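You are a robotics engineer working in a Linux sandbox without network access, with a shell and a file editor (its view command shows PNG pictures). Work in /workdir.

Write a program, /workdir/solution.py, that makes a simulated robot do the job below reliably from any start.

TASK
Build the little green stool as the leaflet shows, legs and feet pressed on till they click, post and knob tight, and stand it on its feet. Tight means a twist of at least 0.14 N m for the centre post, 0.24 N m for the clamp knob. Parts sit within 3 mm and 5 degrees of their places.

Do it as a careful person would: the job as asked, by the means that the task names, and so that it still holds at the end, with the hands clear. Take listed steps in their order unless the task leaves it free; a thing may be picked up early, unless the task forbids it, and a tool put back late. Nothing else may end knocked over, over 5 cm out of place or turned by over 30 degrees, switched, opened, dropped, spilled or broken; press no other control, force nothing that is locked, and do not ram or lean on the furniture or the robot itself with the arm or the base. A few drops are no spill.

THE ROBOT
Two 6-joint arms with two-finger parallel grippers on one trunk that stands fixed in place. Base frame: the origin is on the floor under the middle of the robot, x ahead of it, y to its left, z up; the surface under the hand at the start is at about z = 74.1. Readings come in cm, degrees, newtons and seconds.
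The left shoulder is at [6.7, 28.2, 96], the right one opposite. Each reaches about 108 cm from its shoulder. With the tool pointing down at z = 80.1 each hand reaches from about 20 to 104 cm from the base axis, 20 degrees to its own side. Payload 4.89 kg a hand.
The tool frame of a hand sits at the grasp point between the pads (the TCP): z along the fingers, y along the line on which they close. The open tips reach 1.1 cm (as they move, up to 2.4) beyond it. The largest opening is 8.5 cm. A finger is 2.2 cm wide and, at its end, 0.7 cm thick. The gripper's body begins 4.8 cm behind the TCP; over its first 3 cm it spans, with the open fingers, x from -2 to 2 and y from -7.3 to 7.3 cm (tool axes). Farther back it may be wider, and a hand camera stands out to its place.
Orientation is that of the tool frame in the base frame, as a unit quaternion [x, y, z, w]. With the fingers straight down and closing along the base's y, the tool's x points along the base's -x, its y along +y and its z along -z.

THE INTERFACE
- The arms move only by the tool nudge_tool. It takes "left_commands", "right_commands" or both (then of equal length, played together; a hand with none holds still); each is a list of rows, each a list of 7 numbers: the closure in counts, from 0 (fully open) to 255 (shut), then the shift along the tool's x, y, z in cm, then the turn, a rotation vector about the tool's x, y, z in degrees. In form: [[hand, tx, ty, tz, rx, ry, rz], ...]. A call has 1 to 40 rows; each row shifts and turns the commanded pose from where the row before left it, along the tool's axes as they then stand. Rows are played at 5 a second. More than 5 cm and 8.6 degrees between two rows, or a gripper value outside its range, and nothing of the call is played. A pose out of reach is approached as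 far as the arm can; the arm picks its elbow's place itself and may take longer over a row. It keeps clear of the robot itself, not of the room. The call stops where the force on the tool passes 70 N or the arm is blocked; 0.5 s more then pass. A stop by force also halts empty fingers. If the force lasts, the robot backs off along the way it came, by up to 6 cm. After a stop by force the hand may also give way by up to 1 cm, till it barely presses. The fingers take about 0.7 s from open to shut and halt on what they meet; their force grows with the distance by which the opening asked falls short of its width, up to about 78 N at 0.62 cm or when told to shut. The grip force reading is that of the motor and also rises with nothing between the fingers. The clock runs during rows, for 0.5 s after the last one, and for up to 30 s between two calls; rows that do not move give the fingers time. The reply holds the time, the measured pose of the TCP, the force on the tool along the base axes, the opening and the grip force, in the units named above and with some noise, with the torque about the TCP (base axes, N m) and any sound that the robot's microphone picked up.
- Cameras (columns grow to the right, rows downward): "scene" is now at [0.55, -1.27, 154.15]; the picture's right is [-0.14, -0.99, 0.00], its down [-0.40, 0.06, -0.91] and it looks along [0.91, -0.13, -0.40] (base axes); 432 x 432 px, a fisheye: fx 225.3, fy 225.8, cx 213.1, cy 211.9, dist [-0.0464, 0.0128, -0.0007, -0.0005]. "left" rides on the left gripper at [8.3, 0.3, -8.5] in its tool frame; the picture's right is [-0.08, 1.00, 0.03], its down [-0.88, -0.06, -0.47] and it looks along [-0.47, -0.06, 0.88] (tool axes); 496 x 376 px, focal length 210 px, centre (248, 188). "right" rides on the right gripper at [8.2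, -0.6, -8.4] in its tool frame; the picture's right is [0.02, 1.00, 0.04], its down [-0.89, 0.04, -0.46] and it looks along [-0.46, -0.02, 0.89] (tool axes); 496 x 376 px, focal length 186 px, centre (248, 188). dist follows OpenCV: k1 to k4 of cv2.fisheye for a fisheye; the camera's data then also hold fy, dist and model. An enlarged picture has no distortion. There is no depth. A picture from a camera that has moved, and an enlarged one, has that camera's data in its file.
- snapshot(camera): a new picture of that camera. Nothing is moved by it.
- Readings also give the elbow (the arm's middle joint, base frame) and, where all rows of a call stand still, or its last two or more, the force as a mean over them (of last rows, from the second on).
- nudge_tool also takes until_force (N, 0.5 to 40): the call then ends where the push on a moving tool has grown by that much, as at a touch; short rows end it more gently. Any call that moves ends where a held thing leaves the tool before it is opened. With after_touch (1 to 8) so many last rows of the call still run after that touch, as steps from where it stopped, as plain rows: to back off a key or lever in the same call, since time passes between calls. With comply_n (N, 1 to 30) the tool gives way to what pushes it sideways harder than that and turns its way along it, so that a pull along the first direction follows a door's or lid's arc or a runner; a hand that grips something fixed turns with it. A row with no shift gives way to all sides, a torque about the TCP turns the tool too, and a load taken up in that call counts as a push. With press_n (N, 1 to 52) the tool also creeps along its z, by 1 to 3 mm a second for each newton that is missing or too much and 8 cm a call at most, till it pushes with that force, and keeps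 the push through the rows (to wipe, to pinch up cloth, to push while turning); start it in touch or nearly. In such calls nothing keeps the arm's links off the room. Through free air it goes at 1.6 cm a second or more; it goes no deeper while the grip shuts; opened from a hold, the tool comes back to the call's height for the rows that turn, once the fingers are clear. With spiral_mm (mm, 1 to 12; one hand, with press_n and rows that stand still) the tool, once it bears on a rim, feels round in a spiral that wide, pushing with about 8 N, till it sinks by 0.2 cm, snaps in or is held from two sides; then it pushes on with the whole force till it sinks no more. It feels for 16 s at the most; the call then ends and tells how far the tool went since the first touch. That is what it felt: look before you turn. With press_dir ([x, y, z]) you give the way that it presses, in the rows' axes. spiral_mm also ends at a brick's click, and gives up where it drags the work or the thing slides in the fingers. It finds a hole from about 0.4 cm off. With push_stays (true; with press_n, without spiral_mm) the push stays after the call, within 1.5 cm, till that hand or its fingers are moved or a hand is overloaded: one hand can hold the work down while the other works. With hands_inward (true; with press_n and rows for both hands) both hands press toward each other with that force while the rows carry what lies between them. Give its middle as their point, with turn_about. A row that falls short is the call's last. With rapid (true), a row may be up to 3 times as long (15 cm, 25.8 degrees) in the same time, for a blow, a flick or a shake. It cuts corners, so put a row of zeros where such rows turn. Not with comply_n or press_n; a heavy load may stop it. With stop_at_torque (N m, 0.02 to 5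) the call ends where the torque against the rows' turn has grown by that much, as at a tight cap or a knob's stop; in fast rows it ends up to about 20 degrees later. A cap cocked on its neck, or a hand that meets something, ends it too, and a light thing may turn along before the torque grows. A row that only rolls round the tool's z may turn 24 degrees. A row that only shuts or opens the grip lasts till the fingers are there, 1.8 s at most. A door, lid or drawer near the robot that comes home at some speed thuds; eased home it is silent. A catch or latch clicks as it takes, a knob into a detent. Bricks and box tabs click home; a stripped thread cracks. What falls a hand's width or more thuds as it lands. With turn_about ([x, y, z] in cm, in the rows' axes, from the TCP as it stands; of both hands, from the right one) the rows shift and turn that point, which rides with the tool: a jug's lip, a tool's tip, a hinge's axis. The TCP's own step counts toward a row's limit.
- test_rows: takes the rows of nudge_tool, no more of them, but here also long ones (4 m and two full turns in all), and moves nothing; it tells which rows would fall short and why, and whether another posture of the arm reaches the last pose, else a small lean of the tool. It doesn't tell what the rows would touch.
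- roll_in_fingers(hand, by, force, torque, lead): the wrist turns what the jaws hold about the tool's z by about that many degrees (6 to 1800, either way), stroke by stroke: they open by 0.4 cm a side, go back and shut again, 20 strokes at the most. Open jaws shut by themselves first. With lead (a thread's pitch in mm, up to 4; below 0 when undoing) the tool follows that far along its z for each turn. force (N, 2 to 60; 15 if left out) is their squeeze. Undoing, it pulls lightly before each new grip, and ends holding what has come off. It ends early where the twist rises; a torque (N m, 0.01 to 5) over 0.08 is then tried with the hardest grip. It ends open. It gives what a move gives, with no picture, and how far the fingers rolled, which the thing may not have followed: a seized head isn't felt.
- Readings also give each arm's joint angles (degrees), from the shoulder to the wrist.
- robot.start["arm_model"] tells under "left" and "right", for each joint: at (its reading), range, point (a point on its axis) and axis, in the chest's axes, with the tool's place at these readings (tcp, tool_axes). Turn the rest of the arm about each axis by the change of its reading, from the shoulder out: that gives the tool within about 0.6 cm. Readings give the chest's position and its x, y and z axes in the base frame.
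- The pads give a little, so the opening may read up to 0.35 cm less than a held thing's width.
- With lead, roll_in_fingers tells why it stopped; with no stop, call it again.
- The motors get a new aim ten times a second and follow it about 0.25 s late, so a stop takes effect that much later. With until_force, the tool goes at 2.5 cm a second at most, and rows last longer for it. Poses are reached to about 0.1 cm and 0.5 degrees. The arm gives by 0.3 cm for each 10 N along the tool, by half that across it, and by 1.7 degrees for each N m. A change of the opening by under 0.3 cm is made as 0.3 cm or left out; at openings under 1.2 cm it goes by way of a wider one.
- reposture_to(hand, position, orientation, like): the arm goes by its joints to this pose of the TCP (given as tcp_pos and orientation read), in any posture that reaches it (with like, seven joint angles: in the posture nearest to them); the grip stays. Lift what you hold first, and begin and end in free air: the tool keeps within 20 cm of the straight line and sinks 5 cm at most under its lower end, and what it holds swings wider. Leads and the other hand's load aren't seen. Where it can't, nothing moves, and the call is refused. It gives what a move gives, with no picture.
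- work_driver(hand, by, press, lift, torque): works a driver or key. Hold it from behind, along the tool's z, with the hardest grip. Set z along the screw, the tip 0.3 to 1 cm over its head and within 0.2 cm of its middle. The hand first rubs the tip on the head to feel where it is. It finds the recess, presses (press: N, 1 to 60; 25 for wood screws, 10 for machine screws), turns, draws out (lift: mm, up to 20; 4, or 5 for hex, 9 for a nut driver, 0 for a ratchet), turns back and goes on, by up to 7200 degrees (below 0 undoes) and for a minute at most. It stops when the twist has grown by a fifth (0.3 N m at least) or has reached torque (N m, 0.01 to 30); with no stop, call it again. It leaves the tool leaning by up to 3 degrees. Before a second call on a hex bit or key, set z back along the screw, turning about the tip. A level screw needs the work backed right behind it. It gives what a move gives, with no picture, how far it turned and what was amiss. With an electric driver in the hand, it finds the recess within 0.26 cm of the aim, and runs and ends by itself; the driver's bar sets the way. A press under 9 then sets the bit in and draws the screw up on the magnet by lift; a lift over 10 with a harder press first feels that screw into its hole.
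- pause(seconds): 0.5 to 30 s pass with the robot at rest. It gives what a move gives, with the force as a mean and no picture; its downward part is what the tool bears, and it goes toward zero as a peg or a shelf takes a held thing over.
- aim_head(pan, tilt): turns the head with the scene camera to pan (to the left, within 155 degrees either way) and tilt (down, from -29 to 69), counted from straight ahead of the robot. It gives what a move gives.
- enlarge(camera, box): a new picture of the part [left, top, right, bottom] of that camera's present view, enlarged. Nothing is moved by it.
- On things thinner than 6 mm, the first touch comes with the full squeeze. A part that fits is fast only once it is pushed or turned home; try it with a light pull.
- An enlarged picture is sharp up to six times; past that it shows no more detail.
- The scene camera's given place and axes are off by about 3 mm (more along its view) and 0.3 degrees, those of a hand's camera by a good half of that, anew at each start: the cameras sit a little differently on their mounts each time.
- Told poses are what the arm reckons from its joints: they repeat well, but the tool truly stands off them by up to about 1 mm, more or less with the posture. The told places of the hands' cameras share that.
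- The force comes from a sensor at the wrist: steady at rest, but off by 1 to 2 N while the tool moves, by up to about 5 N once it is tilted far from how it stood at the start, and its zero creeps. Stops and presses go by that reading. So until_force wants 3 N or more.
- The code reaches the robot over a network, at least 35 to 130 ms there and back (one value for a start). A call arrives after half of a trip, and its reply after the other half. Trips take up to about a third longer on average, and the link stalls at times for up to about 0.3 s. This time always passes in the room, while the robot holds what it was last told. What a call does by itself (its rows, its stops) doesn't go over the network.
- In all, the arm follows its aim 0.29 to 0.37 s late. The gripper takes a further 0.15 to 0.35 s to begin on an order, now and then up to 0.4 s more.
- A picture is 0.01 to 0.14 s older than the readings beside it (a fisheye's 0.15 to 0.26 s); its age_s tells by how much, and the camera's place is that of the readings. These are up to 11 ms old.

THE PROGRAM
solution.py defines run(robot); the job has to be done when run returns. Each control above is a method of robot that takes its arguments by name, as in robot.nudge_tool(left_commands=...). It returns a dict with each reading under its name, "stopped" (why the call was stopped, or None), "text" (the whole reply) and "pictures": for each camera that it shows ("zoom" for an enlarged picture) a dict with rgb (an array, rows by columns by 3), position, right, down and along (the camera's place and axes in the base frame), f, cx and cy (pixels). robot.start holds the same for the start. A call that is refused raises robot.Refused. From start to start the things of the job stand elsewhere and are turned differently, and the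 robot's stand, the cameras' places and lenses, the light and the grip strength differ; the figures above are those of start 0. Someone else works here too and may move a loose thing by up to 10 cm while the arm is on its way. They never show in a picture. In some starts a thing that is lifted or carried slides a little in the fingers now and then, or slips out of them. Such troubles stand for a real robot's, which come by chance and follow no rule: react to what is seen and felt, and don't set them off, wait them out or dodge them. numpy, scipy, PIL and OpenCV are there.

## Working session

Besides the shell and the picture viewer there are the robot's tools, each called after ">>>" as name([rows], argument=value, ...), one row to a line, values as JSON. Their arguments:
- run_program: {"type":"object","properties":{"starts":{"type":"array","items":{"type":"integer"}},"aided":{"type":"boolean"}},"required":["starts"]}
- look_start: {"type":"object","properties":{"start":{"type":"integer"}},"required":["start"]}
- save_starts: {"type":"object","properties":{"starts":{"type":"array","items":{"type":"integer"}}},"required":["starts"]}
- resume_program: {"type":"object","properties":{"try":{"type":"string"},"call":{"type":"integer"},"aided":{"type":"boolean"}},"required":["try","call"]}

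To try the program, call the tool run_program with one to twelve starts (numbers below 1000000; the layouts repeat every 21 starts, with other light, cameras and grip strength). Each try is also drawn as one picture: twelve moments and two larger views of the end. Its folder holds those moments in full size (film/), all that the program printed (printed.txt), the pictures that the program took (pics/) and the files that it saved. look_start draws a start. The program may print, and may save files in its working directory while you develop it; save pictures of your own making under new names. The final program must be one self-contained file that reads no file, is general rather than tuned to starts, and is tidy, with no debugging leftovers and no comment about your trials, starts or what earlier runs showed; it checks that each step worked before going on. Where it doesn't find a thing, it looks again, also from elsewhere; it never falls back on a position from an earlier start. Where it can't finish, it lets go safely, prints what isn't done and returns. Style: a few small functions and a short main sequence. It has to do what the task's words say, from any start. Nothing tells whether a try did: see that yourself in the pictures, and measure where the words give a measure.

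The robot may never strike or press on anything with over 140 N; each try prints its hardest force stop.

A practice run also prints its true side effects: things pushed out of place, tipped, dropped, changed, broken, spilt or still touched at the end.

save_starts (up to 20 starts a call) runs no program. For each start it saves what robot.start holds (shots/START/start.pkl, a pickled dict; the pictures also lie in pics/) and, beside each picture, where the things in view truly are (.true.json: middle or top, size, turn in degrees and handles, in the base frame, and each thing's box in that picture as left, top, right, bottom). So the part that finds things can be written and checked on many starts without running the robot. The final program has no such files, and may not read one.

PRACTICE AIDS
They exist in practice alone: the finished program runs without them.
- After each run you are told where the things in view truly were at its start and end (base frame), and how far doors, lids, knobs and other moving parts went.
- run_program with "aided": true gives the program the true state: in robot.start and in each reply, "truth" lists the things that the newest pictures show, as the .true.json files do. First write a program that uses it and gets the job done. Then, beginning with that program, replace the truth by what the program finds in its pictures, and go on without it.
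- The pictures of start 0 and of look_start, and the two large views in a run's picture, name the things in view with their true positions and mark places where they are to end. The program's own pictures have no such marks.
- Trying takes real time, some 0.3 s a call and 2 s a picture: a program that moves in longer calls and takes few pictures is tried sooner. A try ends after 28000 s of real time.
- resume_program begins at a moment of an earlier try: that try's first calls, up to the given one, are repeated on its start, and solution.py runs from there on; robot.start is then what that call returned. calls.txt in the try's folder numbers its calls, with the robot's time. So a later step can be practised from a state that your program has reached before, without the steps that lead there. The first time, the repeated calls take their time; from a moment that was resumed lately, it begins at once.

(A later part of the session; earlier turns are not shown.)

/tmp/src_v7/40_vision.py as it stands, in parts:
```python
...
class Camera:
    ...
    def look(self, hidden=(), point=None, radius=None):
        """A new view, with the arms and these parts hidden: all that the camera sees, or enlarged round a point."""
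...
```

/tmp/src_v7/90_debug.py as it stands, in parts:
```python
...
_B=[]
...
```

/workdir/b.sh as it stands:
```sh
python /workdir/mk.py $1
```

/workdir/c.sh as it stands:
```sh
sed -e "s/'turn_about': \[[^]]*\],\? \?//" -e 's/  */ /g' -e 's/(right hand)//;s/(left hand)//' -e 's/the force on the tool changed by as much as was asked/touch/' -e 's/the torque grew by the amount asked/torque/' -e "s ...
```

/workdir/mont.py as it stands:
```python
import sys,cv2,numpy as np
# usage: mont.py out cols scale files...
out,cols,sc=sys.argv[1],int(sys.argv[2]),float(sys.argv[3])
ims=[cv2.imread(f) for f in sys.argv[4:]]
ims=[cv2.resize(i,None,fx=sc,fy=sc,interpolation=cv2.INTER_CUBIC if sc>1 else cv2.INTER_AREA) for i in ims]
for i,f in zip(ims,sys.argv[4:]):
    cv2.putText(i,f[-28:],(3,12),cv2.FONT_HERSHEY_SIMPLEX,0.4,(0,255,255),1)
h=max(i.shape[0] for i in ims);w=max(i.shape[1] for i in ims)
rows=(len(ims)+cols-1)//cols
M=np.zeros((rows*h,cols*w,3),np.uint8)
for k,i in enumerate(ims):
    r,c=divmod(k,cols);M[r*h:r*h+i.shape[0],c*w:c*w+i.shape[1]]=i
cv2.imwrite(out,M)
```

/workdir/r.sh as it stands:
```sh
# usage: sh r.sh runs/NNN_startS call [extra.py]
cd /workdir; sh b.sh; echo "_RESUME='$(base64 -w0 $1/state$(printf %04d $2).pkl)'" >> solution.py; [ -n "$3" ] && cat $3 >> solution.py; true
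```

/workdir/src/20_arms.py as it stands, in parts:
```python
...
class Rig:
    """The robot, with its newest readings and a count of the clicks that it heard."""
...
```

```bash
cd /workdir && for d in runs/053_start83 runs/053_start84 runs/053_start86 runs/053_start88 runs/053_start89 runs/053_start90 runs/053_start92 runs/053_start103; do echo $d; awk '/== quarter_turn/{n++} n==2' $d/log.txt | sh c.sh 150 | grep -v "SURVEY\|free_hands\|PRINT" | sed -n '4,14p'; done
```

```text
runs/053_start83
SEAT seat [74.08 -8.6 82.88] ax[ 0.63 0.77 -0.09] q0.69
 #564 t953 {until_force: 6} L10 [74.26, -8.58, 91.91] F[0.2, -0.2, 0.6] Mz0.02 op4.84/0 q7=-13
 #565 t955 L1 [74.28, -8.6, 91.94] F[-0.6, -0.5, 0.9] Mz-0.06 op2.48/55 q7=-14
 #566 t959 L16 [75.74, -17.58, 97.0] F[0.4, -0.6, -6.4] Mz-0.02 op2.48/56 q7=18
 #567 t962 {until_force: 7} L14 [75.81, -17.67, 94.88] F[0.9, -1.9, -4.9] Mz-0.01 op2.48/55 q7=18 stopped in row 14 : touch
 #568 t964 {press_n: 6} L8 [76.64, -12.73, 95.68] F[1.1, -3.0, 2.9] Mz-0.01 op2.48/56 q7=13
 #569 t967 {press_n: 6} L8 [77.36, -7.77, 95.39] F[0.8, -3.2, 0.1] Mz-0.07 op2.48/56 q7=6
 #570 t969 {press_n: 6} L8 [78.14, -3.1, 94.09] F[0.6, -4.2, -4.5] Mz-0.24 op2.48/55 q7=-4
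 #571 t970 L1 [78.18, -3.03, 93.96] F[0.7, -1.3, -1.2] Mz-0.15 op4.28/1 q7=-4
 #572 t975 L22 [80.12, 9.35, 90.48] F[0.2, -2.2, -1.4] Mz-0.11 op4.28/0 q7=-23
 #573 t979 L16 [48.01, 32.97, 119.99] F[-0.3, -0.4, 0.2] Mz0.02 op4.28/0 q7=-6
runs/053_start84
SEAT seat [ 74.55 -14.75 83.26] ax[ 0.54 0.83 -0.1 ] q0.72
 #735 t1258 {until_force: 6} L10 [74.71, -14.68, 92.19] F[0.5, 1.1, 0.7] Mz-0.03 op4.83/0 q7=-2
 #736 t1259 L1 [74.71, -14.69, 92.21] F[1.1, 1.1, 0.7] Mz-0.07 op2.48/44 q7=-2
 #737 t1263 L16 [72.52, -22.45, 97.44] F[1.4, 1.8, -3.7] Mz-0.09 op2.48/44 q7=8
 #738 t1267 {until_force: 7} L15 [72.4, -22.4, 95.24] F[1.8, 0.5, -1.9] Mz-0.11 op2.48/44 q7=7 stopped in row 15 : touch
 #739 t1269 {press_n: 6} L8 [75.11, -18.32, 95.98] F[1.2, 0.8, 4.9] Mz-0.12 op2.48/44 q7=7
 #740 t1271 {press_n: 6} L8 [77.89, -14.14, 95.6] F[1.3, 1.6, 2.7] Mz-0.25 op2.48/45 q7=6
 #741 t1274 {press_n: 6} L8 [80.54, -10.19, 94.28] F[2.0, 1.8, -2.3] Mz-0.2 op2.48/44 q7=3
 #742 t1275 L1 [80.54, -10.18, 94.27] F[2.9, 2.1, -1.0] Mz-0.2 op4.27/0 q7=3
 #743 t1280 L22 [85.48, 1.06, 90.7] F[2.8, 2.2, -0.9] Mz-0.25 op4.27/0 q7=-18
 #744 t1284 L17 [47.75, 32.92, 119.83] F[0.3, 0.6, -0.7] Mz0.01 op4.27/0 q7=-6
runs/053_start86
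SEAT seat [ 74.24 -13.5 83.73] ax[ 0.3 0.95 -0.09] q0.62
 #801 t1434 {until_force: 6} L11 [74.39, -13.39, 92.6] F[-1.1, -1.1, 0.3] Mz0.08 op4.81/0 q7=14
 #802 t1436 L1 [74.41, -13.36, 92.6] F[-0.6, 0.2, 0.4] Mz0.04 op2.49/84 q7=14
 #803 t1440 L16 [74.9, -21.0, 97.67] F[-0.3, 0.1, -7.3] Mz0.03 op2.49/84 q7=22
 #804 t1444 {until_force: 7} L14 [74.9, -20.95, 95.62] F[-1.3, -2.0, -3.8] Mz0.05 op2.49/84 q7=22 stopped in row 14 : touch
 #805 t1446 {press_n: 6} L8 [76.37, -16.32, 96.35] F[-0.6, -3.1, 2.4] Mz0.04 op2.49/84 q7=24
 #806 t1448 {press_n: 6} L8 [77.85, -11.64, 96.02] F[-0.9, -3.2, -2.0] Mz0.18 op2.49/84 q7=27
 #807 t1450 {press_n: 6} L8 [79.35, -7.16, 94.71] F[-1.9, -2.0, -5.4] Mz0.1 op2.49/84 q7=32
 #808 t1453 L1 [79.36, -7.18, 94.72] F[-1.4, -0.8, -1.2] Mz0.29 op4.29/0 q7=32
 #809 t1458 L22 [80.82, 5.09, 90.96] F[-0.4, -2.2, -0.9] Mz0.1 op4.23/0 q7=15
 #810 t1462 L17 [48.05, 33.11, 120.02] F[-0.5, -0.8, -0.1] Mz-0.01 op4.23/0 q7=-6
runs/053_start88
SEAT seat [77.74 -7.9 82.03] ax[ 0.75 0.65 -0.09] q0.73
 #644 t1076 {until_force: 6} L11 [77.9, -7.84, 90.92] F[0.7, -0.7, 0.8] Mz-0.04 op4.84/0 q7=-23
 #645 t1077 L1 [77.86, -7.86, 90.94] F[0.5, -1.3, 0.9] Mz-0.15 op2.44/49 q7=-23
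 #646 t1081 L16 [77.56, -16.76, 95.97] F[0.8, -1.1, -6.7] Mz-0.02 op2.44/49 q7=17
 #647 t1084 {until_force: 7} L14 [77.64, -16.84, 93.85] F[0.6, -2.0, -3.8] Mz-0.04 op2.44/48 q7=18 stopped in row 14 : touch
 #648 t1087 {press_n: 6} L8 [79.18, -12.2, 94.66] F[0.3, -3.8, 2.7] Mz-0.02 op2.44/48 q7=19
 #649 t1089 {press_n: 6} L8 [80.75, -7.55, 94.42] F[0.9, -3.0, -2.6] Mz-0.1 op2.44/49 q7=21
 #650 t1091 {press_n: 6} L8 [82.26, -3.09, 93.18] F[1.7, -3.2, -4.8] Mz-0.14 op2.44/49 q7=24
 #651 t1093 L1 [82.31, -3.0, 93.24] F[2.1, -1.7, 0.7] Mz-0.2 op4.28/1 q7=24
 #652 t1098 L22 [84.24, 8.91, 89.33] F[2.1, -2.9, 1.1] Mz-0.23 op4.28/0 q7=4
 #653 t1102 L17 [47.94, 32.87, 120.02] F[0.1, -0.2, 0.1] Mz0.0 op4.28/0 q7=-6
runs/053_start89
SEAT seat [66.52 -1.09 82.6 ] ax[ 0.98 0.19 -0.1 ] q0.68
 #586 t1098 {until_force: 6} L11 [66.72, -1.1, 91.39] F[-0.3, -1.0, 0.7] Mz0.01 op4.8/0 q7=-55
 #587 t1100 L1 [66.7, -1.1, 91.41] F[-1.2, -1.3, 0.7] Mz-0.03 op2.44/76 q7=-55
 #588 t1106 L28 [81.6, -12.21, 96.42] F[-2.0, -1.0, -5.6] Mz0.15 op2.44/76 q7=36
 #589 t1110 {until_force: 7} L14 [81.78, -12.09, 94.42] F[-1.6, -1.9, -3.8] Mz0.17 op2.44/75 q7=36 stopped in row 14 : touch
 #590 t1112 {press_n: 6} L7 [80.83, -7.35, 95.11] F[0.9, -2.7, 3.7] Mz0.27 op2.41/76 q7=34
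 #591 t1114 {press_n: 6} L7 [79.79, -2.65, 94.75] F[-1.4, -3.2, -1.2] Mz0.37 op2.41/75 q7=33
 #592 t1117 {press_n: 6} L7 [78.86, 1.93, 93.54] F[-1.9, -2.3, -3.6] Mz0.34 op2.41/75 q7=33
 #593 t1118 L1 [78.86, 1.97, 93.54] F[-2.3, -1.6, 1.8] Mz0.33 op4.24/0 q7=33
 #594 t1123 L22 [76.39, 14.05, 90.13] F[-1.7, -2.2, 1.2] Mz0.27 op4.2/0 q7=12
 #595 t1127 L16 [47.88, 32.8, 119.94] F[-0.5, -1.0, 0.1] Mz0.02 op4.2/0 q7=-5
runs/053_start90
SEAT seat [ 81.38 -15.81 83.74] ax[-0.07 0.99 -0.1 ] q0.62
 #616 t1052 {until_force: 6} R10 [81.41, -15.56, 92.77] F[1.4, 0.3, 0.5] Mz-0.08 op4.81/0 q7=5
 #617 t1054 R1 [81.42, -15.58, 92.78] F[2.0, 0.0, 1.3] Mz-0.13 op2.48/32 q7=5
 #618 t1058 R16 [83.9, -22.64, 97.88] F[2.0, 0.9, -7.6] Mz-0.19 op2.48/32 q7=-3
 #619 t1061 {until_force: 7} R14 [83.94, -22.72, 95.76] F[1.9, 0.2, -7.0] Mz-0.14 op2.48/32 q7=-3 stopped in row 14 : touch
 #620 t1064 {press_n: 6} R8 [83.61, -17.76, 96.54] F[2.2, -1.0, 2.9] Mz-0.24 op2.48/32 q7=-1
 #621 t1066 {press_n: 6} R8 [83.3, -12.79, 96.23] F[2.1, -0.9, -2.8] Mz-0.35 op2.48/32 q7=2
 #622 t1068 {press_n: 6} R8 [83.03, -8.05, 94.93] F[4.3, 0.4, -4.3] Mz-0.46 op2.48/32 q7=8
 #623 t1070 R1 [83.02, -8.04, 94.93] F[3.0, 1.4, -0.3] Mz-0.37 op4.33/0 q7=8
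 #624 t1075 R22 [80.01, 3.87, 91.14] F[3.1, 0.9, -0.3] Mz-0.42 op4.33/0 q7=26
 #625 t1079 R17 [47.79, -32.9, 120.11] F[0.9, 0.0, 0.9] Mz-0.04 op4.33/0 q7=-6
runs/053_start92
SEAT seat [82.07 -5.59 82.08] ax[-0.02 1. -0.1 ] q0.56
 #576 t1029 {until_force: 6} L10 [82.1, -5.53, 90.77] F[0.6, 0.2, 0.2] Mz-0.03 op4.79/0 q7=26
 #577 t1031 L1 [82.11, -5.5, 90.78] F[0.4, 1.3, 0.3] Mz-0.05 op2.42/68 q7=26
 #578 t1035 L16 [82.07, -13.15, 95.66] F[1.0, 1.0, -6.2] Mz-0.13 op2.34/69 q7=34
 #579 t1038 {until_force: 7} L14 [82.17, -13.21, 93.66] F[2.2, 0.0, -2.8] Mz-0.11 op2.34/69 q7=34 stopped in row 14 : touch
 #580 t1041 {press_n: 6} L7 [82.1, -8.46, 94.36] F[1.0, -0.5, 4.9] Mz-0.02 op2.34/69 q7=37
 #581 t1043 {press_n: 6} L7 [82.02, -3.73, 94.02] F[0.6, 0.1, 1.1] Mz-0.11 op2.34/68 q7=41
 #582 t1045 {press_n: 6} L7 [82.04, 0.87, 92.74] F[-0.1, -0.9, -4.0] Mz-0.12 op2.34/69 q7=49
 #583 t1046 L1 [82.04, 0.88, 92.74] F[0.3, 0.5, -2.1] Mz-0.04 op4.17/1 q7=49
 #584 t1051 L20 [79.76, 12.61, 89.27] F[1.1, 0.5, -1.9] Mz-0.19 op4.17/0 q7=37
 #585 t1055 L17 [47.99, 33.12, 119.96] F[1.1, 0.4, 0.3] Mz0.01 op4.17/0 q7=-6 R17 [47.98, -33.0, 120.02] F[0.2, 0.0, 0.8] Mz-0.01 op8.5/0 q7=-6
runs/053_start103
SEAT seat [77.28 -7.11 83.29] ax[-0.01 -0.99 -0.1 ] q0.60
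 #737 t1246 {until_force: 6} R11 [77.3, -7.35, 92.44] F[-0.5, 1.4, -0.2] Mz-0.13 op4.83/0 q7=18
 #738 t1248 R1 [77.29, -7.32, 92.45] F[-1.2, 1.6, -0.1] Mz-0.13 op2.56/73 q7=18
 #739 t1254 R28 [87.19, 8.08, 97.64] F[-1.0, 0.4, -6.1] Mz-0.13 op2.53/73 q7=30
 #740 t1258 {until_force: 7} R14 [87.24, 8.1, 95.46] F[-1.2, 0.8, -4.4] Mz-0.12 op2.53/72 q7=30 stopped in row 14 : touch
 #741 t1260 {press_n: 6} R8 [87.1, 3.04, 96.32] F[-0.6, 1.7, 4.0] Mz-0.14 op2.53/73 q7=32
 #742 t1262 {press_n: 6} R8 [87.06, -2.02, 96.05] F[-1.7, 0.0, 0.9] Mz-0.16 op2.53/72 q7=36
 #743 t1264 {press_n: 6} R8 [87.07, -6.88, 94.7] F[-1.8, -0.3, 0.7] Mz-0.15 op2.53/73 q7=44
 #744 t1266 R1 [87.07, -7.01, 94.72] F[-1.4, -1.6, 1.2] Mz-0.18 op4.32/0 q7=44
 #745 t1271 R22 [84.69, -19.22, 90.82] F[-1.4, -1.4, 1.5] Mz-0.14 op4.32/0 q7=30
 #746 t1275 L17 [48.01, 33.02, 120.01] F[-0.3, 1.1, -0.9] Mz0.03 op8.51/0 q7=-6 R17 [47.9, -32.99, 119.82] F[0.2, 0.4, 0.1] Mz-0.02 op4.32/0 q7=-6
```

```bash
cd /workdir && cat src/30_shapes.py && ls runs/053_start96/pics | tail -12; cat runs/053_start96/printed.txt | tail -30
```

```text
# ---------------------------------------------------------------- shapes

def lathe(*profile, at=((0, 0),)):
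    """The corners of a convex body: a profile of (radius, height), turned about upright axes."""
    a = np.radians(np.arange(0, 360, 15))
    return np.array([(x + r * c, y + r * s, z) for x, y in at for r, z in profile
                     for c, s in zip(np.cos(a), np.sin(a))])


def box(xs, ys, zs):
    return np.array(list(itertools.product(xs, ys, zs)), float)


BALL = lathe((0.4, -0.95), (0.95, -0.4), (0.95, 0.4), (0.4, 0.95))
CORNERS = np.array([(1, 1), (-1, 1), (-1, -1), (1, -1)])
SOCKETS = CORNERS * (8.5, 6.0)
RODS, CAPS = ('post', 'leg'), ('knob', 'foot')
# Weights for log red, green and blue; with them a part stands out from wood and card by about 1.
GREEN, ORANGE, WHITE, BLACK, DARK = np.array(
    [(-2, 2, 0), (2.2, -2, -0.2), (-1.6, 0.1, 1.9), (-0.8, -0.7, 0.8), (-0.5, -0.5, -0.3)], 'f4')
TINT = dict(seat=GREEN, post=WHITE, leg=GREEN, brace=WHITE, knob=ORANGE, foot=BLACK, leaflet=WHITE, block=DARK)
SHAPE = dict(
    seat=[lathe((2.38, 1.0), (2.4, 2.2), at=CORNERS * (9.12, 6.62))]
    + [lathe((2.0, 1), (2.0, 3.55), at=[s]) for s in SOCKETS],
    post=[lathe((1.26, 0), (1.26, 6.6))],
    leg=[lathe((1.22, 0.05), (1.5, 0.3), (1.5, 8.1)), lathe((1.15, 8.1), (1.15, 13.92), (0.87, 14.25))],
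    brace=[lathe((2.04, 0.6), (2.04, 0.95), at=[s]) for s in SOCKETS] + [lathe((1.7, 0.6), (1.7, 0.95))]
    + [lathe((0.9, 0.6), (0.9, 0.95), at=[s, -s]) for s in SOCKETS[:2]],
    knob=[lathe((1.67, -0.1), (1.67, 1.38), (1.36, 1.7))],
    foot=[lathe((1.68, 0), (1.68, 1.8), (1.34, 2.18))],
    leaflet=[np.array([(0, -21, 0), (0, 21, 0), (15, 21, 25.9), (15, -21, 25.9)])],
    table=[np.array([(0, -62.5, 0), (0, 62.5, 0), (82, 62.5, 0), (82, -62.5, 0)])],
    tray=[np.insert(CORNERS * (13.8, 12.9), 2, 0.6, axis=1)],
    block=[lathe((1.55, 3.1), at=[c]) for c in CORNERS * (4.1, 4.8)])
SEAT_TOP = lathe((1.9, 0), (2.4, 0.6), (2.4, 1.2), at=CORNERS * (9.12, 6.62))
# What a hand has to keep clear of, where that is more than the outline that is seen.
SOLID = dict(
    SHAPE,
    seat=[lathe((1.9, 0), (2.4, 0.6), at=CORNERS * (9.12, 6.62)), lathe((1.4, 0.6), (1.4, 1.9), (0.4, 3.1))]
    + SHAPE['seat'][1:] + [box(np.multiply(xs, sign), np.multiply(ys, sign), (0.6, 2.2)) for sign in (1, -1)
                           for xs, ys in (((-10, 10), (8.6, 9)), ((11.1, 11.5), (-7.5, 7.5)))],
    brace=[np.vstack([body - 0.6 * Z, body + 0.2 * Z]) for body in SHAPE['brace']],
    post=SHAPE['post'] + [lathe((0.4, 6.6), (0.4, 8.9))],
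    leaflet=[np.vstack([SHAPE['leaflet'][0], box((-0.5, 18), (-21, 21), (0,))])],
    table=[box((-25, 90), (-90, 90), (-9, 0))],
    tray=[box((-13.8, 13.8), (-12.9, 12.9), (0, 0.8))] + [box((-3, 12.5), (y - 1, y + 1), (0, 1.4)) for y in (-9, 9)],
    block=[box((-7.2, 7.2), (-8.1, 8.1), (0, 3.1)), box((-17.7, 9.1), (-10.6, 10.6), (0, 0.75)),
           lathe((0.5, 0), (0.5, 2.1), at=[(-13.2, 4.8)])],
    snag=[0.05 * BALL])
LENGTH = dict(dict.fromkeys(SOLID, 0), seat=3.65, post=6.6, leg=14.4, brace=1.15, knob=1.8, foot=2.2, block=3.1)
# The leaflet's steps: where on the seat the lower ends of the parts belong.
STEPS = dict(post=[(0, 0, 1.9)], leg=[(x, y, 0.45) for x, y in SOCKETS], brace=[(0, 0, 8.6)],
             knob=[(0, 0, 9.8)], foot=[(x, y, 13.4) for x, y in SOCKETS])


class Hulls:
    """Convex bodies, as sets of planes."""

    def __init__(self, bodies):
        self.planes = [np.unique(ConvexHull(body).equations.round(5), axis=0).T for body in bodies]

    def clearance(self, points):
        """About how far each point is from the nearest body; below zero inside one."""
        return np.min([(points @ planes[:3] + planes[3]).max(1) for planes in self.planes], axis=0)


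def tip_reach(width):
    return np.interp(width, [0, 3.5, 5.5, 7, OPEN], [2.36, 2.26, 1.96, 1.6, 1.05])


def fingers(width):
    """Convex bodies, in the tool's frame, that cover what a hand's camera sees of its gripper."""
    y, z = width / 2, tip_reach(width)
    tip = box((-1.2, 1.2), (y - 0.05, y + 0.85), (z + 0.05,))
    root = box((-1.4, 1.4), (y - 0.05, y + 1.7), (z - 3.7,))
    joint = box((-1.9, 1.9), (y + 0.1, y + 3.4), (z - 3.7, z - 5.2))
    knuckle = box((-2.1, 2.1), (0.4, 5 + width / 3.5), (-7.2,))
    one = [np.vstack([tip, root]), np.vstack([joint, knuckle])]
    return one + [body * (1, -1, 1) for body in one] + [box((-2, 3.4), (-4, 4), (-7.5, -5.6))]


def hand_balls(T, width):
    """Balls that fill the gripper and its camera, the large ones with room to spare: rows of x, y, z, radius."""
    y, z = width / 2, tip_reach(width)
    finger = [(x, y + 0.35, z - back, 0.35) for x in (-0.75, 0, 0.75) for back in (0.35, 1.1, 1.9)]
    finger += [(x, y + out, z - back, radius) for x in (-0.7, 0.7)
               for out, back, radius in ((0.6, 2.9, 0.7), (1.1, 4.4, 1.2), (2.2, 5.3, 1.2), (2.0, 7.4, 1.7))]
    finger += [(0, 1.5, -7, 2.2), (0, 4.8, -9, 2.4)]
    body = [(0, 0, -11.5, 4.5), (0, 0, -16, 5), (0, 0, -20, 5), (8.6, 0, -9.3, 3), (5, 0, -12, 3), (-4, 0, -11, 3.2)]
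    balls = np.vstack([finger, np.multiply(finger, (1, -1, 1, 1)), body])
    return np.c_[placed(T, balls[:, :3]), balls[:, 3]]

828_left.json
828_left.png
829_zoom.json
829_zoom.png
840_zoom.json
840_zoom.png
841_zoom.json
841_zoom.png
843_left.json
843_left.png
844_right.json
844_right.png
Mishap: the knob did not go on.
Mishap: the fingers did not get round the knob.
Mishap: the fingers did not get round the knob.
Mishap: the fingers did not get round the knob.
Mishap: the fingers did not get round the knob.
Mishap: the fingers did not get round the knob.
Mishap: the fingers did not get round the knob.
Mishap: the fingers met something beside the foot.
Mishap: the seat is not to be seen.
The stool is built and stands on its feet.
```

```bash
cd /workdir && tail -25 runs/053_start96/calls.txt | cut -c1-220; ls runs/053_start96/state07* ; cat src/90_debug.py; cat x_one.py; cat mk.py
```

```text
762 1305.2 s enlarge
763 1305.2 s enlarge
764 1308.8 s nudge_tool
765 1308.8 s snapshot
766 1308.9 s snapshot
767 1312.8 s nudge_tool
768 1315.5 s nudge_tool
769 1315.6 s snapshot
770 1315.6 s enlarge
771 1318.6 s nudge_tool
772 1320.2 s nudge_tool
773 1324.1 s nudge_tool
774 1327.7 s nudge_tool
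775 1329.9 s nudge_tool
776 1332.0 s nudge_tool
777 1334.1 s nudge_tool
778 1336.2 s nudge_tool
779 1342.1 s nudge_tool
780 1346.0 s nudge_tool
781 1346.0 s enlarge
782 1346.1 s enlarge
783 1349.7 s nudge_tool
784 1349.7 s snapshot
785 1349.8 s snapshot
786 1355.6 s nudge_tool
runs/053_start96/state0717.pkl
runs/053_start96/state0750.pkl
runs/053_start96/state0766.pkl
runs/053_start96/state0785.pkl
runs/053_start96/state0786.pkl

import time as _time
_LOG = open('log.txt', 'w')
np.set_printoptions(precision=2, suppress=True, linewidth=220)
def log(*a): print(*a, file=_LOG, flush=True)
_call = Rig.call
_T0 = _time.time()
def _logged(s, name, **k):
    s.n = getattr(s, 'n', 0) + 1
    try:r = _call(s, name, **k)
    except Failed:
        log('  #%d'%s.n,'FAILED',*[s.state[h+x] for h in('left','right') for x in('_tcp_pos','_opening','_gripper_force')]);raise
    extra = [l for l in r['text'].split('\n') if l and not l.startswith(('t:', 'left_', 'right_', 'left joints', 'right joints', 'chest', 'head pan'))]
    if name in ('snapshot', 'enlarge'):
        log('  #%d' % s.n, name, k['camera'])
    else:
        hs = [h for h in ('left', 'right') if h + '_commands' in k or k.get('hand') == h]
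        log('  #%d' % s.n, 't%.0f' % r.get('t', 0), {a: b for a, b in k.items() if 'commands' not in a and a != 'press_dir'} or '',
            *[f"{h[0].upper()}{len(k.get(h+'_commands',[]))} {r[h+'_tcp_pos']} F{r[h+'_contact_force']} Mz{r[h+'_moment'][2]} op{r[h+'_opening']}/{r[h+'_gripper_force']:.0f} q7={r[h+'_joint angles'][6]:.0f}" for h in hs],
            *[e[:160].split('; the commanded')[0] for e in extra])
    return r
Rig.call = _logged
_NAMES={'leg':'stool leg','post':'centre post','knob':'clamp knob','foot':'rubber foot','brace':'cross brace','seat':'stool seat'}
_TH={}
_l2=Rig.call
def _keep(s,name,**k):
    r=_l2(s,name,**k)
    if name in('snapshot','enlarge'):
        th=r.get('truth') or [];th=th['things'] if isinstance(th,dict) else th
        _TH.setdefault('l',[]).extend(th)
    else:_TH['l']=[]
    return r
Rig.call=_keep
def _err(p):
    m=p.middle+p.axis*1.15*p.scale*(p.kind=='post');ts=[t for t in _TH.get('l',[]) if t['name']==_NAMES.get(p.kind)]
    s=f'{p.kind} {p.middle} ax{p.axis} q{p.quality:.2f}'
    if ts:
        t=min(ts,key=lambda t:np.linalg.norm(m-t['centre']));s+=f" ERR{m-t['centre']} tilt{angle(p.axis,Z):.0f}/{t['tilt']}"
        if p.kind in('seat','brace'):s+=f" yaw{(heading(p.pose[:3,0])-t['yaw']+90)%180-90:.1f}"
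    return s
def _wrap(owner,name,after=None):
    f=owner[name] if isinstance(owner,dict) else getattr(owner,name)
    def w(*a,**k):
        if not after:log('==',name,*[x for x in a if isinstance(x,str)],'real %.0f'%(_time.time()-_T0))
        r=f(*a,**k)
        if after:after(r,*a)
        return r
    if isinstance(owner,dict):owner[name]=w
    else:setattr(owner,name,w)
_G=globals();_LF=[None]
for _n in 'mount pick set_down hand_over line_up quarter_turn free_hands tighten push_top'.split():_wrap(_G,_n)
def _draw(r,p,views,*a):_LF[0]=(r,views)
_wrap(_G,'fit',_draw)
def _save(b,tag,parts,views):
    ims=[]
    for v in views:
        im=np.clip(v.rgb[:,:,::-1]*1.2,0,255).astype('u1').copy()
        cv2.drawContours(im,cv2.findContours((v.clear<.5).astype('u1'),cv2.RETR_LIST,1)[0],-1,(255,255,0),1)
        for p in parts:
            for u in v.project(v.outline(p.bodies(),v.clear)[0]):cv2.circle(im,tuple(np.int32(u*8+4)),6,(255,0,255),-1,shift=3)
        ims.append(cv2.resize(im,(im.shape[1]*376//im.shape[0],376)))
    cv2.imwrite(f'v{b.rig.n:04d}_{tag}.jpg',np.hstack(ims))
def _rl(r,b,arm,*a):
    log('LOAD',_err(_LF[0][0]),'held',arm.held.pose[:3,3],arm.held.axis);_save(b,'load',[_LF[0][0]],_LF[0][1])
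_wrap(Bench,'review_load',_rl)
def _rs(r,b,*a):log('SEAT',_err(b.seat));_save(b,'seat',[b.seat],_LF[0][1])
_wrap(Bench,'review_seat',_rs)
_HS=[0,0]
_wrap(_G,'unevenness',lambda r,*a:_HS.append(min(r,default=-1)))
def _in(r,b,*a):log('SEEN',_err(r),'q2 %.2f'%_LF[0][0].quality,('hole %.2f %.2f'%(_HS[-2],_HS[-1]))*(r.kind in CAPS));_save(b,'seen',[r],_LF[0][1])
_wrap(Bench,'inspect',_in)
def _sv(r,b,*a):
    log('SURVEY table %.2f scale %.3f'%(b.table,b.seat.scale),*['\n     '+_err(p) for p in [b.seat]+b.loose]);_save(b,'survey',b.fixed,_LF[0][1])
_wrap(Bench,'survey',_sv)
_B=[]
def _cl(r,c):
    b=_B[0];log('STRAY',r and _err(r));_save(b,'stray',[r] if r else [],c.views)
_wrap(Cloud,'find',_cl)
_ci=Cloud.__init__
def _cin(c,kind,views,seat,others):
    _pk.dump(dict(views=[(v.told,v.focal,v.centre,v.rgb.astype('f2'),v.clear.astype('u1'),v.camera.error) for v in views],seat=_pp(seat),fixed=list(map(_pp,others)),loose=[],table=seat.pose[2,3],truth=_TH['l']),open('lost%04d.pkl'%_B[0].rig.n,'wb'));_ci(c,kind,views,seat,others)
Cloud.__init__=_cin
_wrap(_G,'choose_grasp',lambda r,*a:log('GRASP',r[1].name,r[0].kind,r[2][:3,3],r[2][:3,2],'w%.1f'%r[3],'held',gripped(r[0],r[2]).pose[:3,3]))
_wrap(_G,'line_up',lambda r,*a:log('HOME',r[:3,3]))
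_print=print
def print(*a,**k):
    _print(*a,**k)
    if not k:log('PRINT',*a)
_wrap(_G,'holds_fast',lambda r,b,*a:(log('FAST',r,_err(_LF[0][0])),_save(b,'fast',[_LF[0][0]],_LF[0][1])))
import pickle as _pk,base64 as _b64
_rem=remaining
def _pp(p):return (p.kind,p.pose,p.scale,p.fitted)
def remaining(b):
    if not b.loads:_pk.dump(dict(seat=_pp(b.seat),fixed=list(map(_pp,b.fixed)),loose=list(map(_pp,b.loose)),tight=b.tight,table=b.table,centre=b.centre,calibrated=b.calibrated,err=[c.error for c in(b.scene,*b.eyes.values())],w=[a.width for a in b.arms]),open('state%04d.pkl'%b.rig.n,'wb'))
    return _rem(b)
_RESUME=None
def _init(r,b,*a):
    _B.append(b)
    if _RESUME:
        d=_pk.loads(_b64.b64decode(_RESUME))
        for c,e in zip((b.scene,*b.eyes.values()),d.pop('err')):c.error=e
        for arm,w in zip(b.arms,d.pop('w')):arm.width=w
        vars(b).update(d);b.seat=Part(*b.seat);b.fixed=[Part(*p) for p in b.fixed];b.loose=[Part(*p) for p in b.loose]
_wrap(Bench,'__init__',_init)

_rem2=remaining;_N0=[]
def remaining(b):
    r=_rem2(b);_N0.append(len(r))
    return r if len(r)>_N0[0]-_STEPS else []
_STEPS=1
import glob,sys
fs=sorted(glob.glob('/workdir/src/[1-%s]*.py'%('8' if 'final' in sys.argv else '9')))
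open('/workdir/solution.py','w').write('\n\n\n'.join(open(f).read().strip('\n') for f in fs)+'\n')
```

```bash
cd /workdir && cat > x_watch.py <<'EOF'

_c3=Rig.call
def _watch(s,name,**k):
    if name=='nudge_tool' and len(k)==1 and len(list(k.values())[0])>12 and s.n>=11:
        key,rows=list(k.items())[0]
        for i in range(0,len(rows),4):
            r=_watch(s,name,**{key:rows[i:i+4]})
        return r
    r=_c3(s,name,**k)
    if name=='nudge_tool' and _B and s.n<60:
        v=_B[0].scene.look((),np.array([80,2,85.]),24)
        cv2.imwrite('w%04d.jpg'%s.n,np.clip(v.rgb[:,:,::-1]*1.3,0,255).astype('u1'))
    return r
Rig.call=_watch
EOF
sh r.sh runs/053_start96 766 x_watch.py
```

```text
(no output)
```

>>> resume_program(try="053_start96", call=766)

```text
start 96: the program ran to its end; ended at 1416 s after 92 calls; force stops 0; side effects: none; picture: runs/054_start96/film.png
truly, at the start (base frame, cm): stool seat middle [87.6, -3.9, 75.5], turned -4.0 degrees; cross brace middle [88.2, -34.6, 75.7], turned 139.0 degrees; centre post middle [86.7, 46.9, 75.0], turned 45.0 degrees; stool leg middle [74.6, 35.6, 75.9], turned 3.0 degrees; stool leg middle [75.3, 23.1, 75.9], turned -31.0 degrees; stool leg middle [103.8, 21.5, 75.2], turned -77.0 degrees; stool leg middle [101.3, 17.7, 80.6], turned -154.0 degrees; clamp knob middle [84.1, 14.1, 74.6], turned -98.0 degrees; rubber foot middle [74.6, -27.0, 75.6], turned 69.0 degrees; rubber foot middle [68.9, -42.0, 75.6], turned 82.0 degrees; rubber foot middle [64.6, -25.4, 75.6], turned 85.0 degrees; rubber foot middle [68.9, -37.4, 75.6], turned -169.0 degrees; stool brace insert middle [79.0, -31.7, 74.4], turned -84.0 degrees; stool leg insert middle [84.0, 27.5, 75.2], turned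 -106.0 degrees
truly, at the end (base frame, cm): stool seat middle [83.9, -0.6, 87.0], turned 10.0 degrees; cross brace middle [83.9, -0.6, 79.3], turned 10.0 degrees; centre post middle [83.9, -0.6, 82.6], turned 60.0 degrees; stool leg middle [75.0, 3.6, 81.3], turned 21.0 degrees; stool leg middle [90.9, 6.5, 81.4], turned -1.0 degrees; stool leg middle [92.9, -4.8, 81.3], turned 149.0 degrees; stool leg middle [76.9, -7.6, 81.4], turned -20.0 degrees; clamp knob middle [83.8, -0.5, 77.9], turned -8.0 degrees; rubber foot middle [75.0, 3.6, 74.8], turned -160.0 degrees; rubber foot middle [90.8, 6.5, 74.8], turned -159.0 degrees; rubber foot middle [92.8, -4.8, 74.8], turned -59.0 degrees; rubber foot middle [76.8, -7.6, 74.8], turned 33.0 degrees
Mishap: the left hand did not get to its place.
The stool is built and stands on its feet.
```

```bash
cd /workdir && head -90 runs/054_start96/log.txt | sh c.sh 170; ls runs/054_start96/w*
```

```text
 #1 t1310 {pan: 0, tilt: 42}
== quarter_turn real 1419
 #5 t1314 R14 [48.04, -32.96, 120.06] F[0.0, 0.0, 0.1] Mz0.01 op8.53/0 q7=-6
 #7 t1317 L10 [77.7, -2.75, 95.15] F[0.3, 0.5, -1.9] Mz0.02 op4.82/0 q7=-28
SEAT seat [76.95 -3.01 81.37] ax[ 0.76 0.65 -0.1 ] q0.76
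 #11 t1320 {until_force: 6} L11 [77.21, -2.95, 90.09] F[0.2, 0.8, 0.3] Mz0.03 op4.82/0 q7=-28
 #13 t1321 L1 [77.17, -2.95, 90.1] F[-0.2, 0.5, 0.2] Mz0.02 op2.41/75 q7=-28
 #15 t1323 L4 [77.15, -4.04, 92.65] F[0.4, 1.4, -6.1] Mz0.03 op2.41/75 q7=-25
 #17 t1324 L4 [76.83, -7.51, 93.74] F[1.0, 0.7, -4.9] Mz0.0 op2.41/74 q7=-15
 #19 t1326 L4 [76.24, -10.59, 94.67] F[0.9, -0.1, -5.9] Mz-0.03 op2.41/74 q7=-4
 #21 t1328 L4 [75.59, -12.69, 95.18] F[2.4, 0.0, -6.4] Mz-0.13 op2.41/74 q7=4
 #23 t1331 {until_force: 7} L14 [75.62, -12.56, 92.9] F[2.2, -0.5, -5.1] Mz-0.12 op2.41/74 q7=3 stopped in row 14 : touch
 #25 t1334 {press_n: 6} L7 [77.26, -8.14, 93.85] F[2.8, -2.5, 6.1] Mz-0.23 op2.41/75 q7=-4
 #27 t1336 {press_n: 6} L7 [78.83, -3.56, 93.75] F[2.8, -3.1, 2.8] Mz-0.42 op2.41/75 q7=-15
 #29 t1338 {press_n: 6} L7 [80.41, 0.89, 92.67] F[2.8, -2.7, -1.4] Mz-0.62 op2.41/75 q7=-31
 #31 t1340 L1 [80.43, 0.89, 92.69] F[5.4, -1.2, -1.8] Mz-0.64 op4.21/1 q7=-31
 #33 t1342 L4 [81.2, 3.2, 91.07] F[5.3, -2.3, -4.1] Mz-0.64 op4.21/1 q7=-33
 #35 t1343 L4 [81.91, 5.42, 89.43] F[4.1, -2.1, -4.4] Mz-0.59 op4.21/0 q7=-35
 #37 t1345 L4 [82.55, 7.27, 87.76] F[4.3, -5.0, 1.4] Mz-0.66 op4.32/7 q7=-38
 #39 t1347 L4 [83.38, 9.49, 87.71] F[3.5, -4.4, 8.4] Mz-0.69 op4.36/19 q7=-42
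 #41 t1349 L4 [84.27, 12.12, 88.53] F[5.2, -0.1, -3.6] Mz-0.58 op4.61/3 q7=-42 stopped in row 4 : the held thing left the tool
 #43 t1350 L2 [84.42, 12.6, 88.8] F[3.0, -2.2, -4.4] Mz-0.44 op4.25/1 q7=-43
 #45 t1352 L4 [78.38, 16.11, 98.41] F[4.2, -0.6, -1.3] Mz-0.45 op4.25/0 q7=-38
 #47 t1354 L4 [66.19, 22.91, 106.98] F[3.0, -0.4, -1.5] Mz-0.2 op4.25/0 q7=-26
 #49 t1355 L4 [54.04, 29.66, 115.66] F[1.6, 0.9, -0.5] Mz-0.02 op4.25/0 q7=-12
 #51 t1357 L4 [47.9, 33.0, 119.97] F[-0.1, 0.6, -0.3] Mz0.01 op4.25/0 q7=-6
 #55 t1360 L14 [82.02, 20.12, 108.02] F[-2.6, 2.3, -0.6] Mz-0.15 op8.5/0 q7=-75 R14 [81.92, -27.87, 107.97] F[0.4, 0.1, -1.0] Mz-0.04 op8.53/0 q7=-81
SURVEY table 72.58 scale 0.986 
 seat [85.55 -4.27 81.5 ] ax[-0.17 0.98 -0.1 ] q0.62
== quarter_turn real 1502
 #59 t1364 R4 [78.21, -28.46, 109.41] F[0.3, 0.3, -1.0] Mz-0.03 op8.53/0 q7=-33
 #61 t1366 R4 [63.13, -30.65, 114.68] F[0.4, 0.2, -0.3] Mz-0.02 op8.53/0 q7=-17
 #62 t1368 R4 [48.07, -32.84, 120.16] F[0.1, 0.2, -0.5] Mz-0.02 op8.53/0 q7=-6
 #63 t1369 R2 [48.1, -32.89, 120.15] F[0.2, 0.1, -0.4] Mz-0.01 op8.53/0 q7=-6
 #64 t1370 L4 [82.11, 18.37, 107.13] F[-2.8, 2.7, 0.3] Mz-0.15 op4.79/0 q7=-9
 #65 t1372 L4 [82.59, 9.8, 102.55] F[-0.5, 1.5, -1.5] Mz-0.06 op4.79/0 q7=7
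 #66 t1373 L4 [83.33, -3.97, 95.44] F[-0.2, 0.1, -1.5] Mz0.0 op4.79/0 q7=33
 #67 t1374 L2 [83.34, -3.89, 94.76] F[-0.7, 0.4, -0.9] Mz-0.01 op4.79/0 q7=33
SEAT seat [85.8 -4.2 81.49] ax[-0.17 0.98 -0.1 ] q0.68
 #70 t1378 {until_force: 6} L11 [85.86, -4.11, 90.27] F[-0.8, 0.4, -1.2] Mz-0.01 op4.79/0 q7=33
 #71 t1379 L1 [85.86, -4.12, 90.34] F[-0.2, 1.2, 2.0] Mz-0.14 op2.38/76 q7=33
 #72 t1381 L4 [85.72, -5.04, 92.54] F[-0.6, 0.0, -6.4] Mz0.0 op2.38/75 q7=34
 #73 t1382 L4 [86.29, -8.77, 93.73] F[0.4, -0.2, -7.1] Mz0.01 op2.38/76 q7=37
 #74 t1384 L4 [86.86, -12.47, 94.67] F[1.4, -0.3, -6.2] Mz-0.04 op2.38/76 q7=40
 #75 t1385 L4 [87.26, -15.16, 95.13] F[1.4, -0.8, -7.2] Mz-0.01 op2.38/75 q7=43
 #76 t1388 {until_force: 7} L14 [87.09, -15.24, 93.19] F[0.7, -1.3, -3.0] Mz-0.03 op2.38/76 q7=43 stopped in row 14 : touch
 #77 t1390 {press_n: 6} L7 [86.36, -10.51, 94.11] F[0.8, -3.5, 4.4] Mz-0.02 op2.38/76 q7=46
 #78 t1393 {press_n: 6} L7 [85.58, -5.72, 93.88] F[2.3, -4.5, -0.3] Mz-0.16 op2.38/75 q7=51
 #79 t1395 {press_n: 6} L7 [84.79, -1.11, 92.67] F[3.4, -4.8, -0.8] Mz-0.15 op2.38/76 q7=59
 #80 t1397 L1 [84.81, -1.03, 92.63] F[4.4, -1.4, -3.8] Mz-0.3 op4.25/1 q7=59
 #81 t1398 L4 [84.51, 1.3, 91.07] F[3.3, -3.0, -5.4] Mz-0.12 op4.25/1 q7=56
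 #82 t1400 L4 [84.07, 3.61, 89.51] F[3.1, -2.1, -5.5] Mz-0.2 op4.25/1 q7=54
 #83 t1402 L4 [83.69, 5.66, 88.02] F[4.7, -4.6, 1.7] Mz-0.06 op4.1/58 q7=55
 #84 t1403 L4 [83.59, 6.09, 87.85] F[2.2, -3.1, 5.5] Mz-0.24 op4.28/4 q7=53 stopped in row 2 : the held thing left the tool
runs/054_start96/w0006.jpg
runs/054_start96/w0008.jpg
runs/054_start96/w0012.jpg
runs/054_start96/w0014.jpg
runs/054_start96/w0016.jpg
runs/054_start96/w0018.jpg
runs/054_start96/w0020.jpg
runs/054_start96/w0022.jpg
runs/054_start96/w0024.jpg
runs/054_start96/w0026.jpg
runs/054_start96/w0028.jpg
runs/054_start96/w0030.jpg
runs/054_start96/w0032.jpg
runs/054_start96/w0034.jpg
runs/054_start96/w0036.jpg
runs/054_start96/w0038.jpg
runs/054_start96/w0040.jpg
runs/054_start96/w0042.jpg
runs/054_start96/w0044.jpg
runs/054_start96/w0046.jpg
runs/054_start96/w0048.jpg
runs/054_start96/w0050.jpg
runs/054_start96/w0052.jpg
runs/054_start96/w0056.jpg
runs/054_start96/w0060.jpg
```

```bash
cd /workdir && python mont.py /tmp/m.png 4 0.9 $(for n in 14 24 28 30 32 34 36 38 40 42 44 46; do echo runs/054_start96/w00$n.jpg; done); tail -n +91 runs/054_start96/log.txt | sh c.sh 170 | head -30
```

```text
 #85 t1405 L4 [82.02, 8.23, 88.58] F[3.6, -2.4, -3.5] Mz-0.18 op4.25/0 q7=51
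 #86 t1406 L2 [81.69, 8.74, 88.9] F[3.6, -2.3, -3.0] Mz-0.17 op4.25/0 q7=51
PRINT Mishap: the left hand did not get to its place.
== free_hands real 1566
 #87 t1407 L1 [81.69, 8.74, 88.9] F[3.9, -2.5, -3.0] Mz-0.19 op6.05/0 q7=51
 #88 t1409 L5 [78.37, 13.09, 91.39] F[3.5, -1.5, -2.6] Mz-0.23 op6.05/0 q7=47
 #89 t1410 L4 [70.78, 18.01, 100.99] F[3.1, -0.6, -2.4] Mz-0.2 op6.05/0 q7=34
 #90 t1413 L4 [60.78, 24.64, 109.44] F[1.2, -1.6, -1.5] Mz0.04 op6.05/0 q7=16
 #91 t1414 L4 [50.63, 31.31, 117.9] F[0.6, 0.4, -1.4] Mz0.0 op6.05/0 q7=-2
 #92 t1416 L3 [48.12, 32.97, 119.99] F[-0.2, 0.8, -0.6] Mz0.01 op6.05/0 q7=-6
== free_hands real 1572
PRINT The stool is built and stands on its feet.
```

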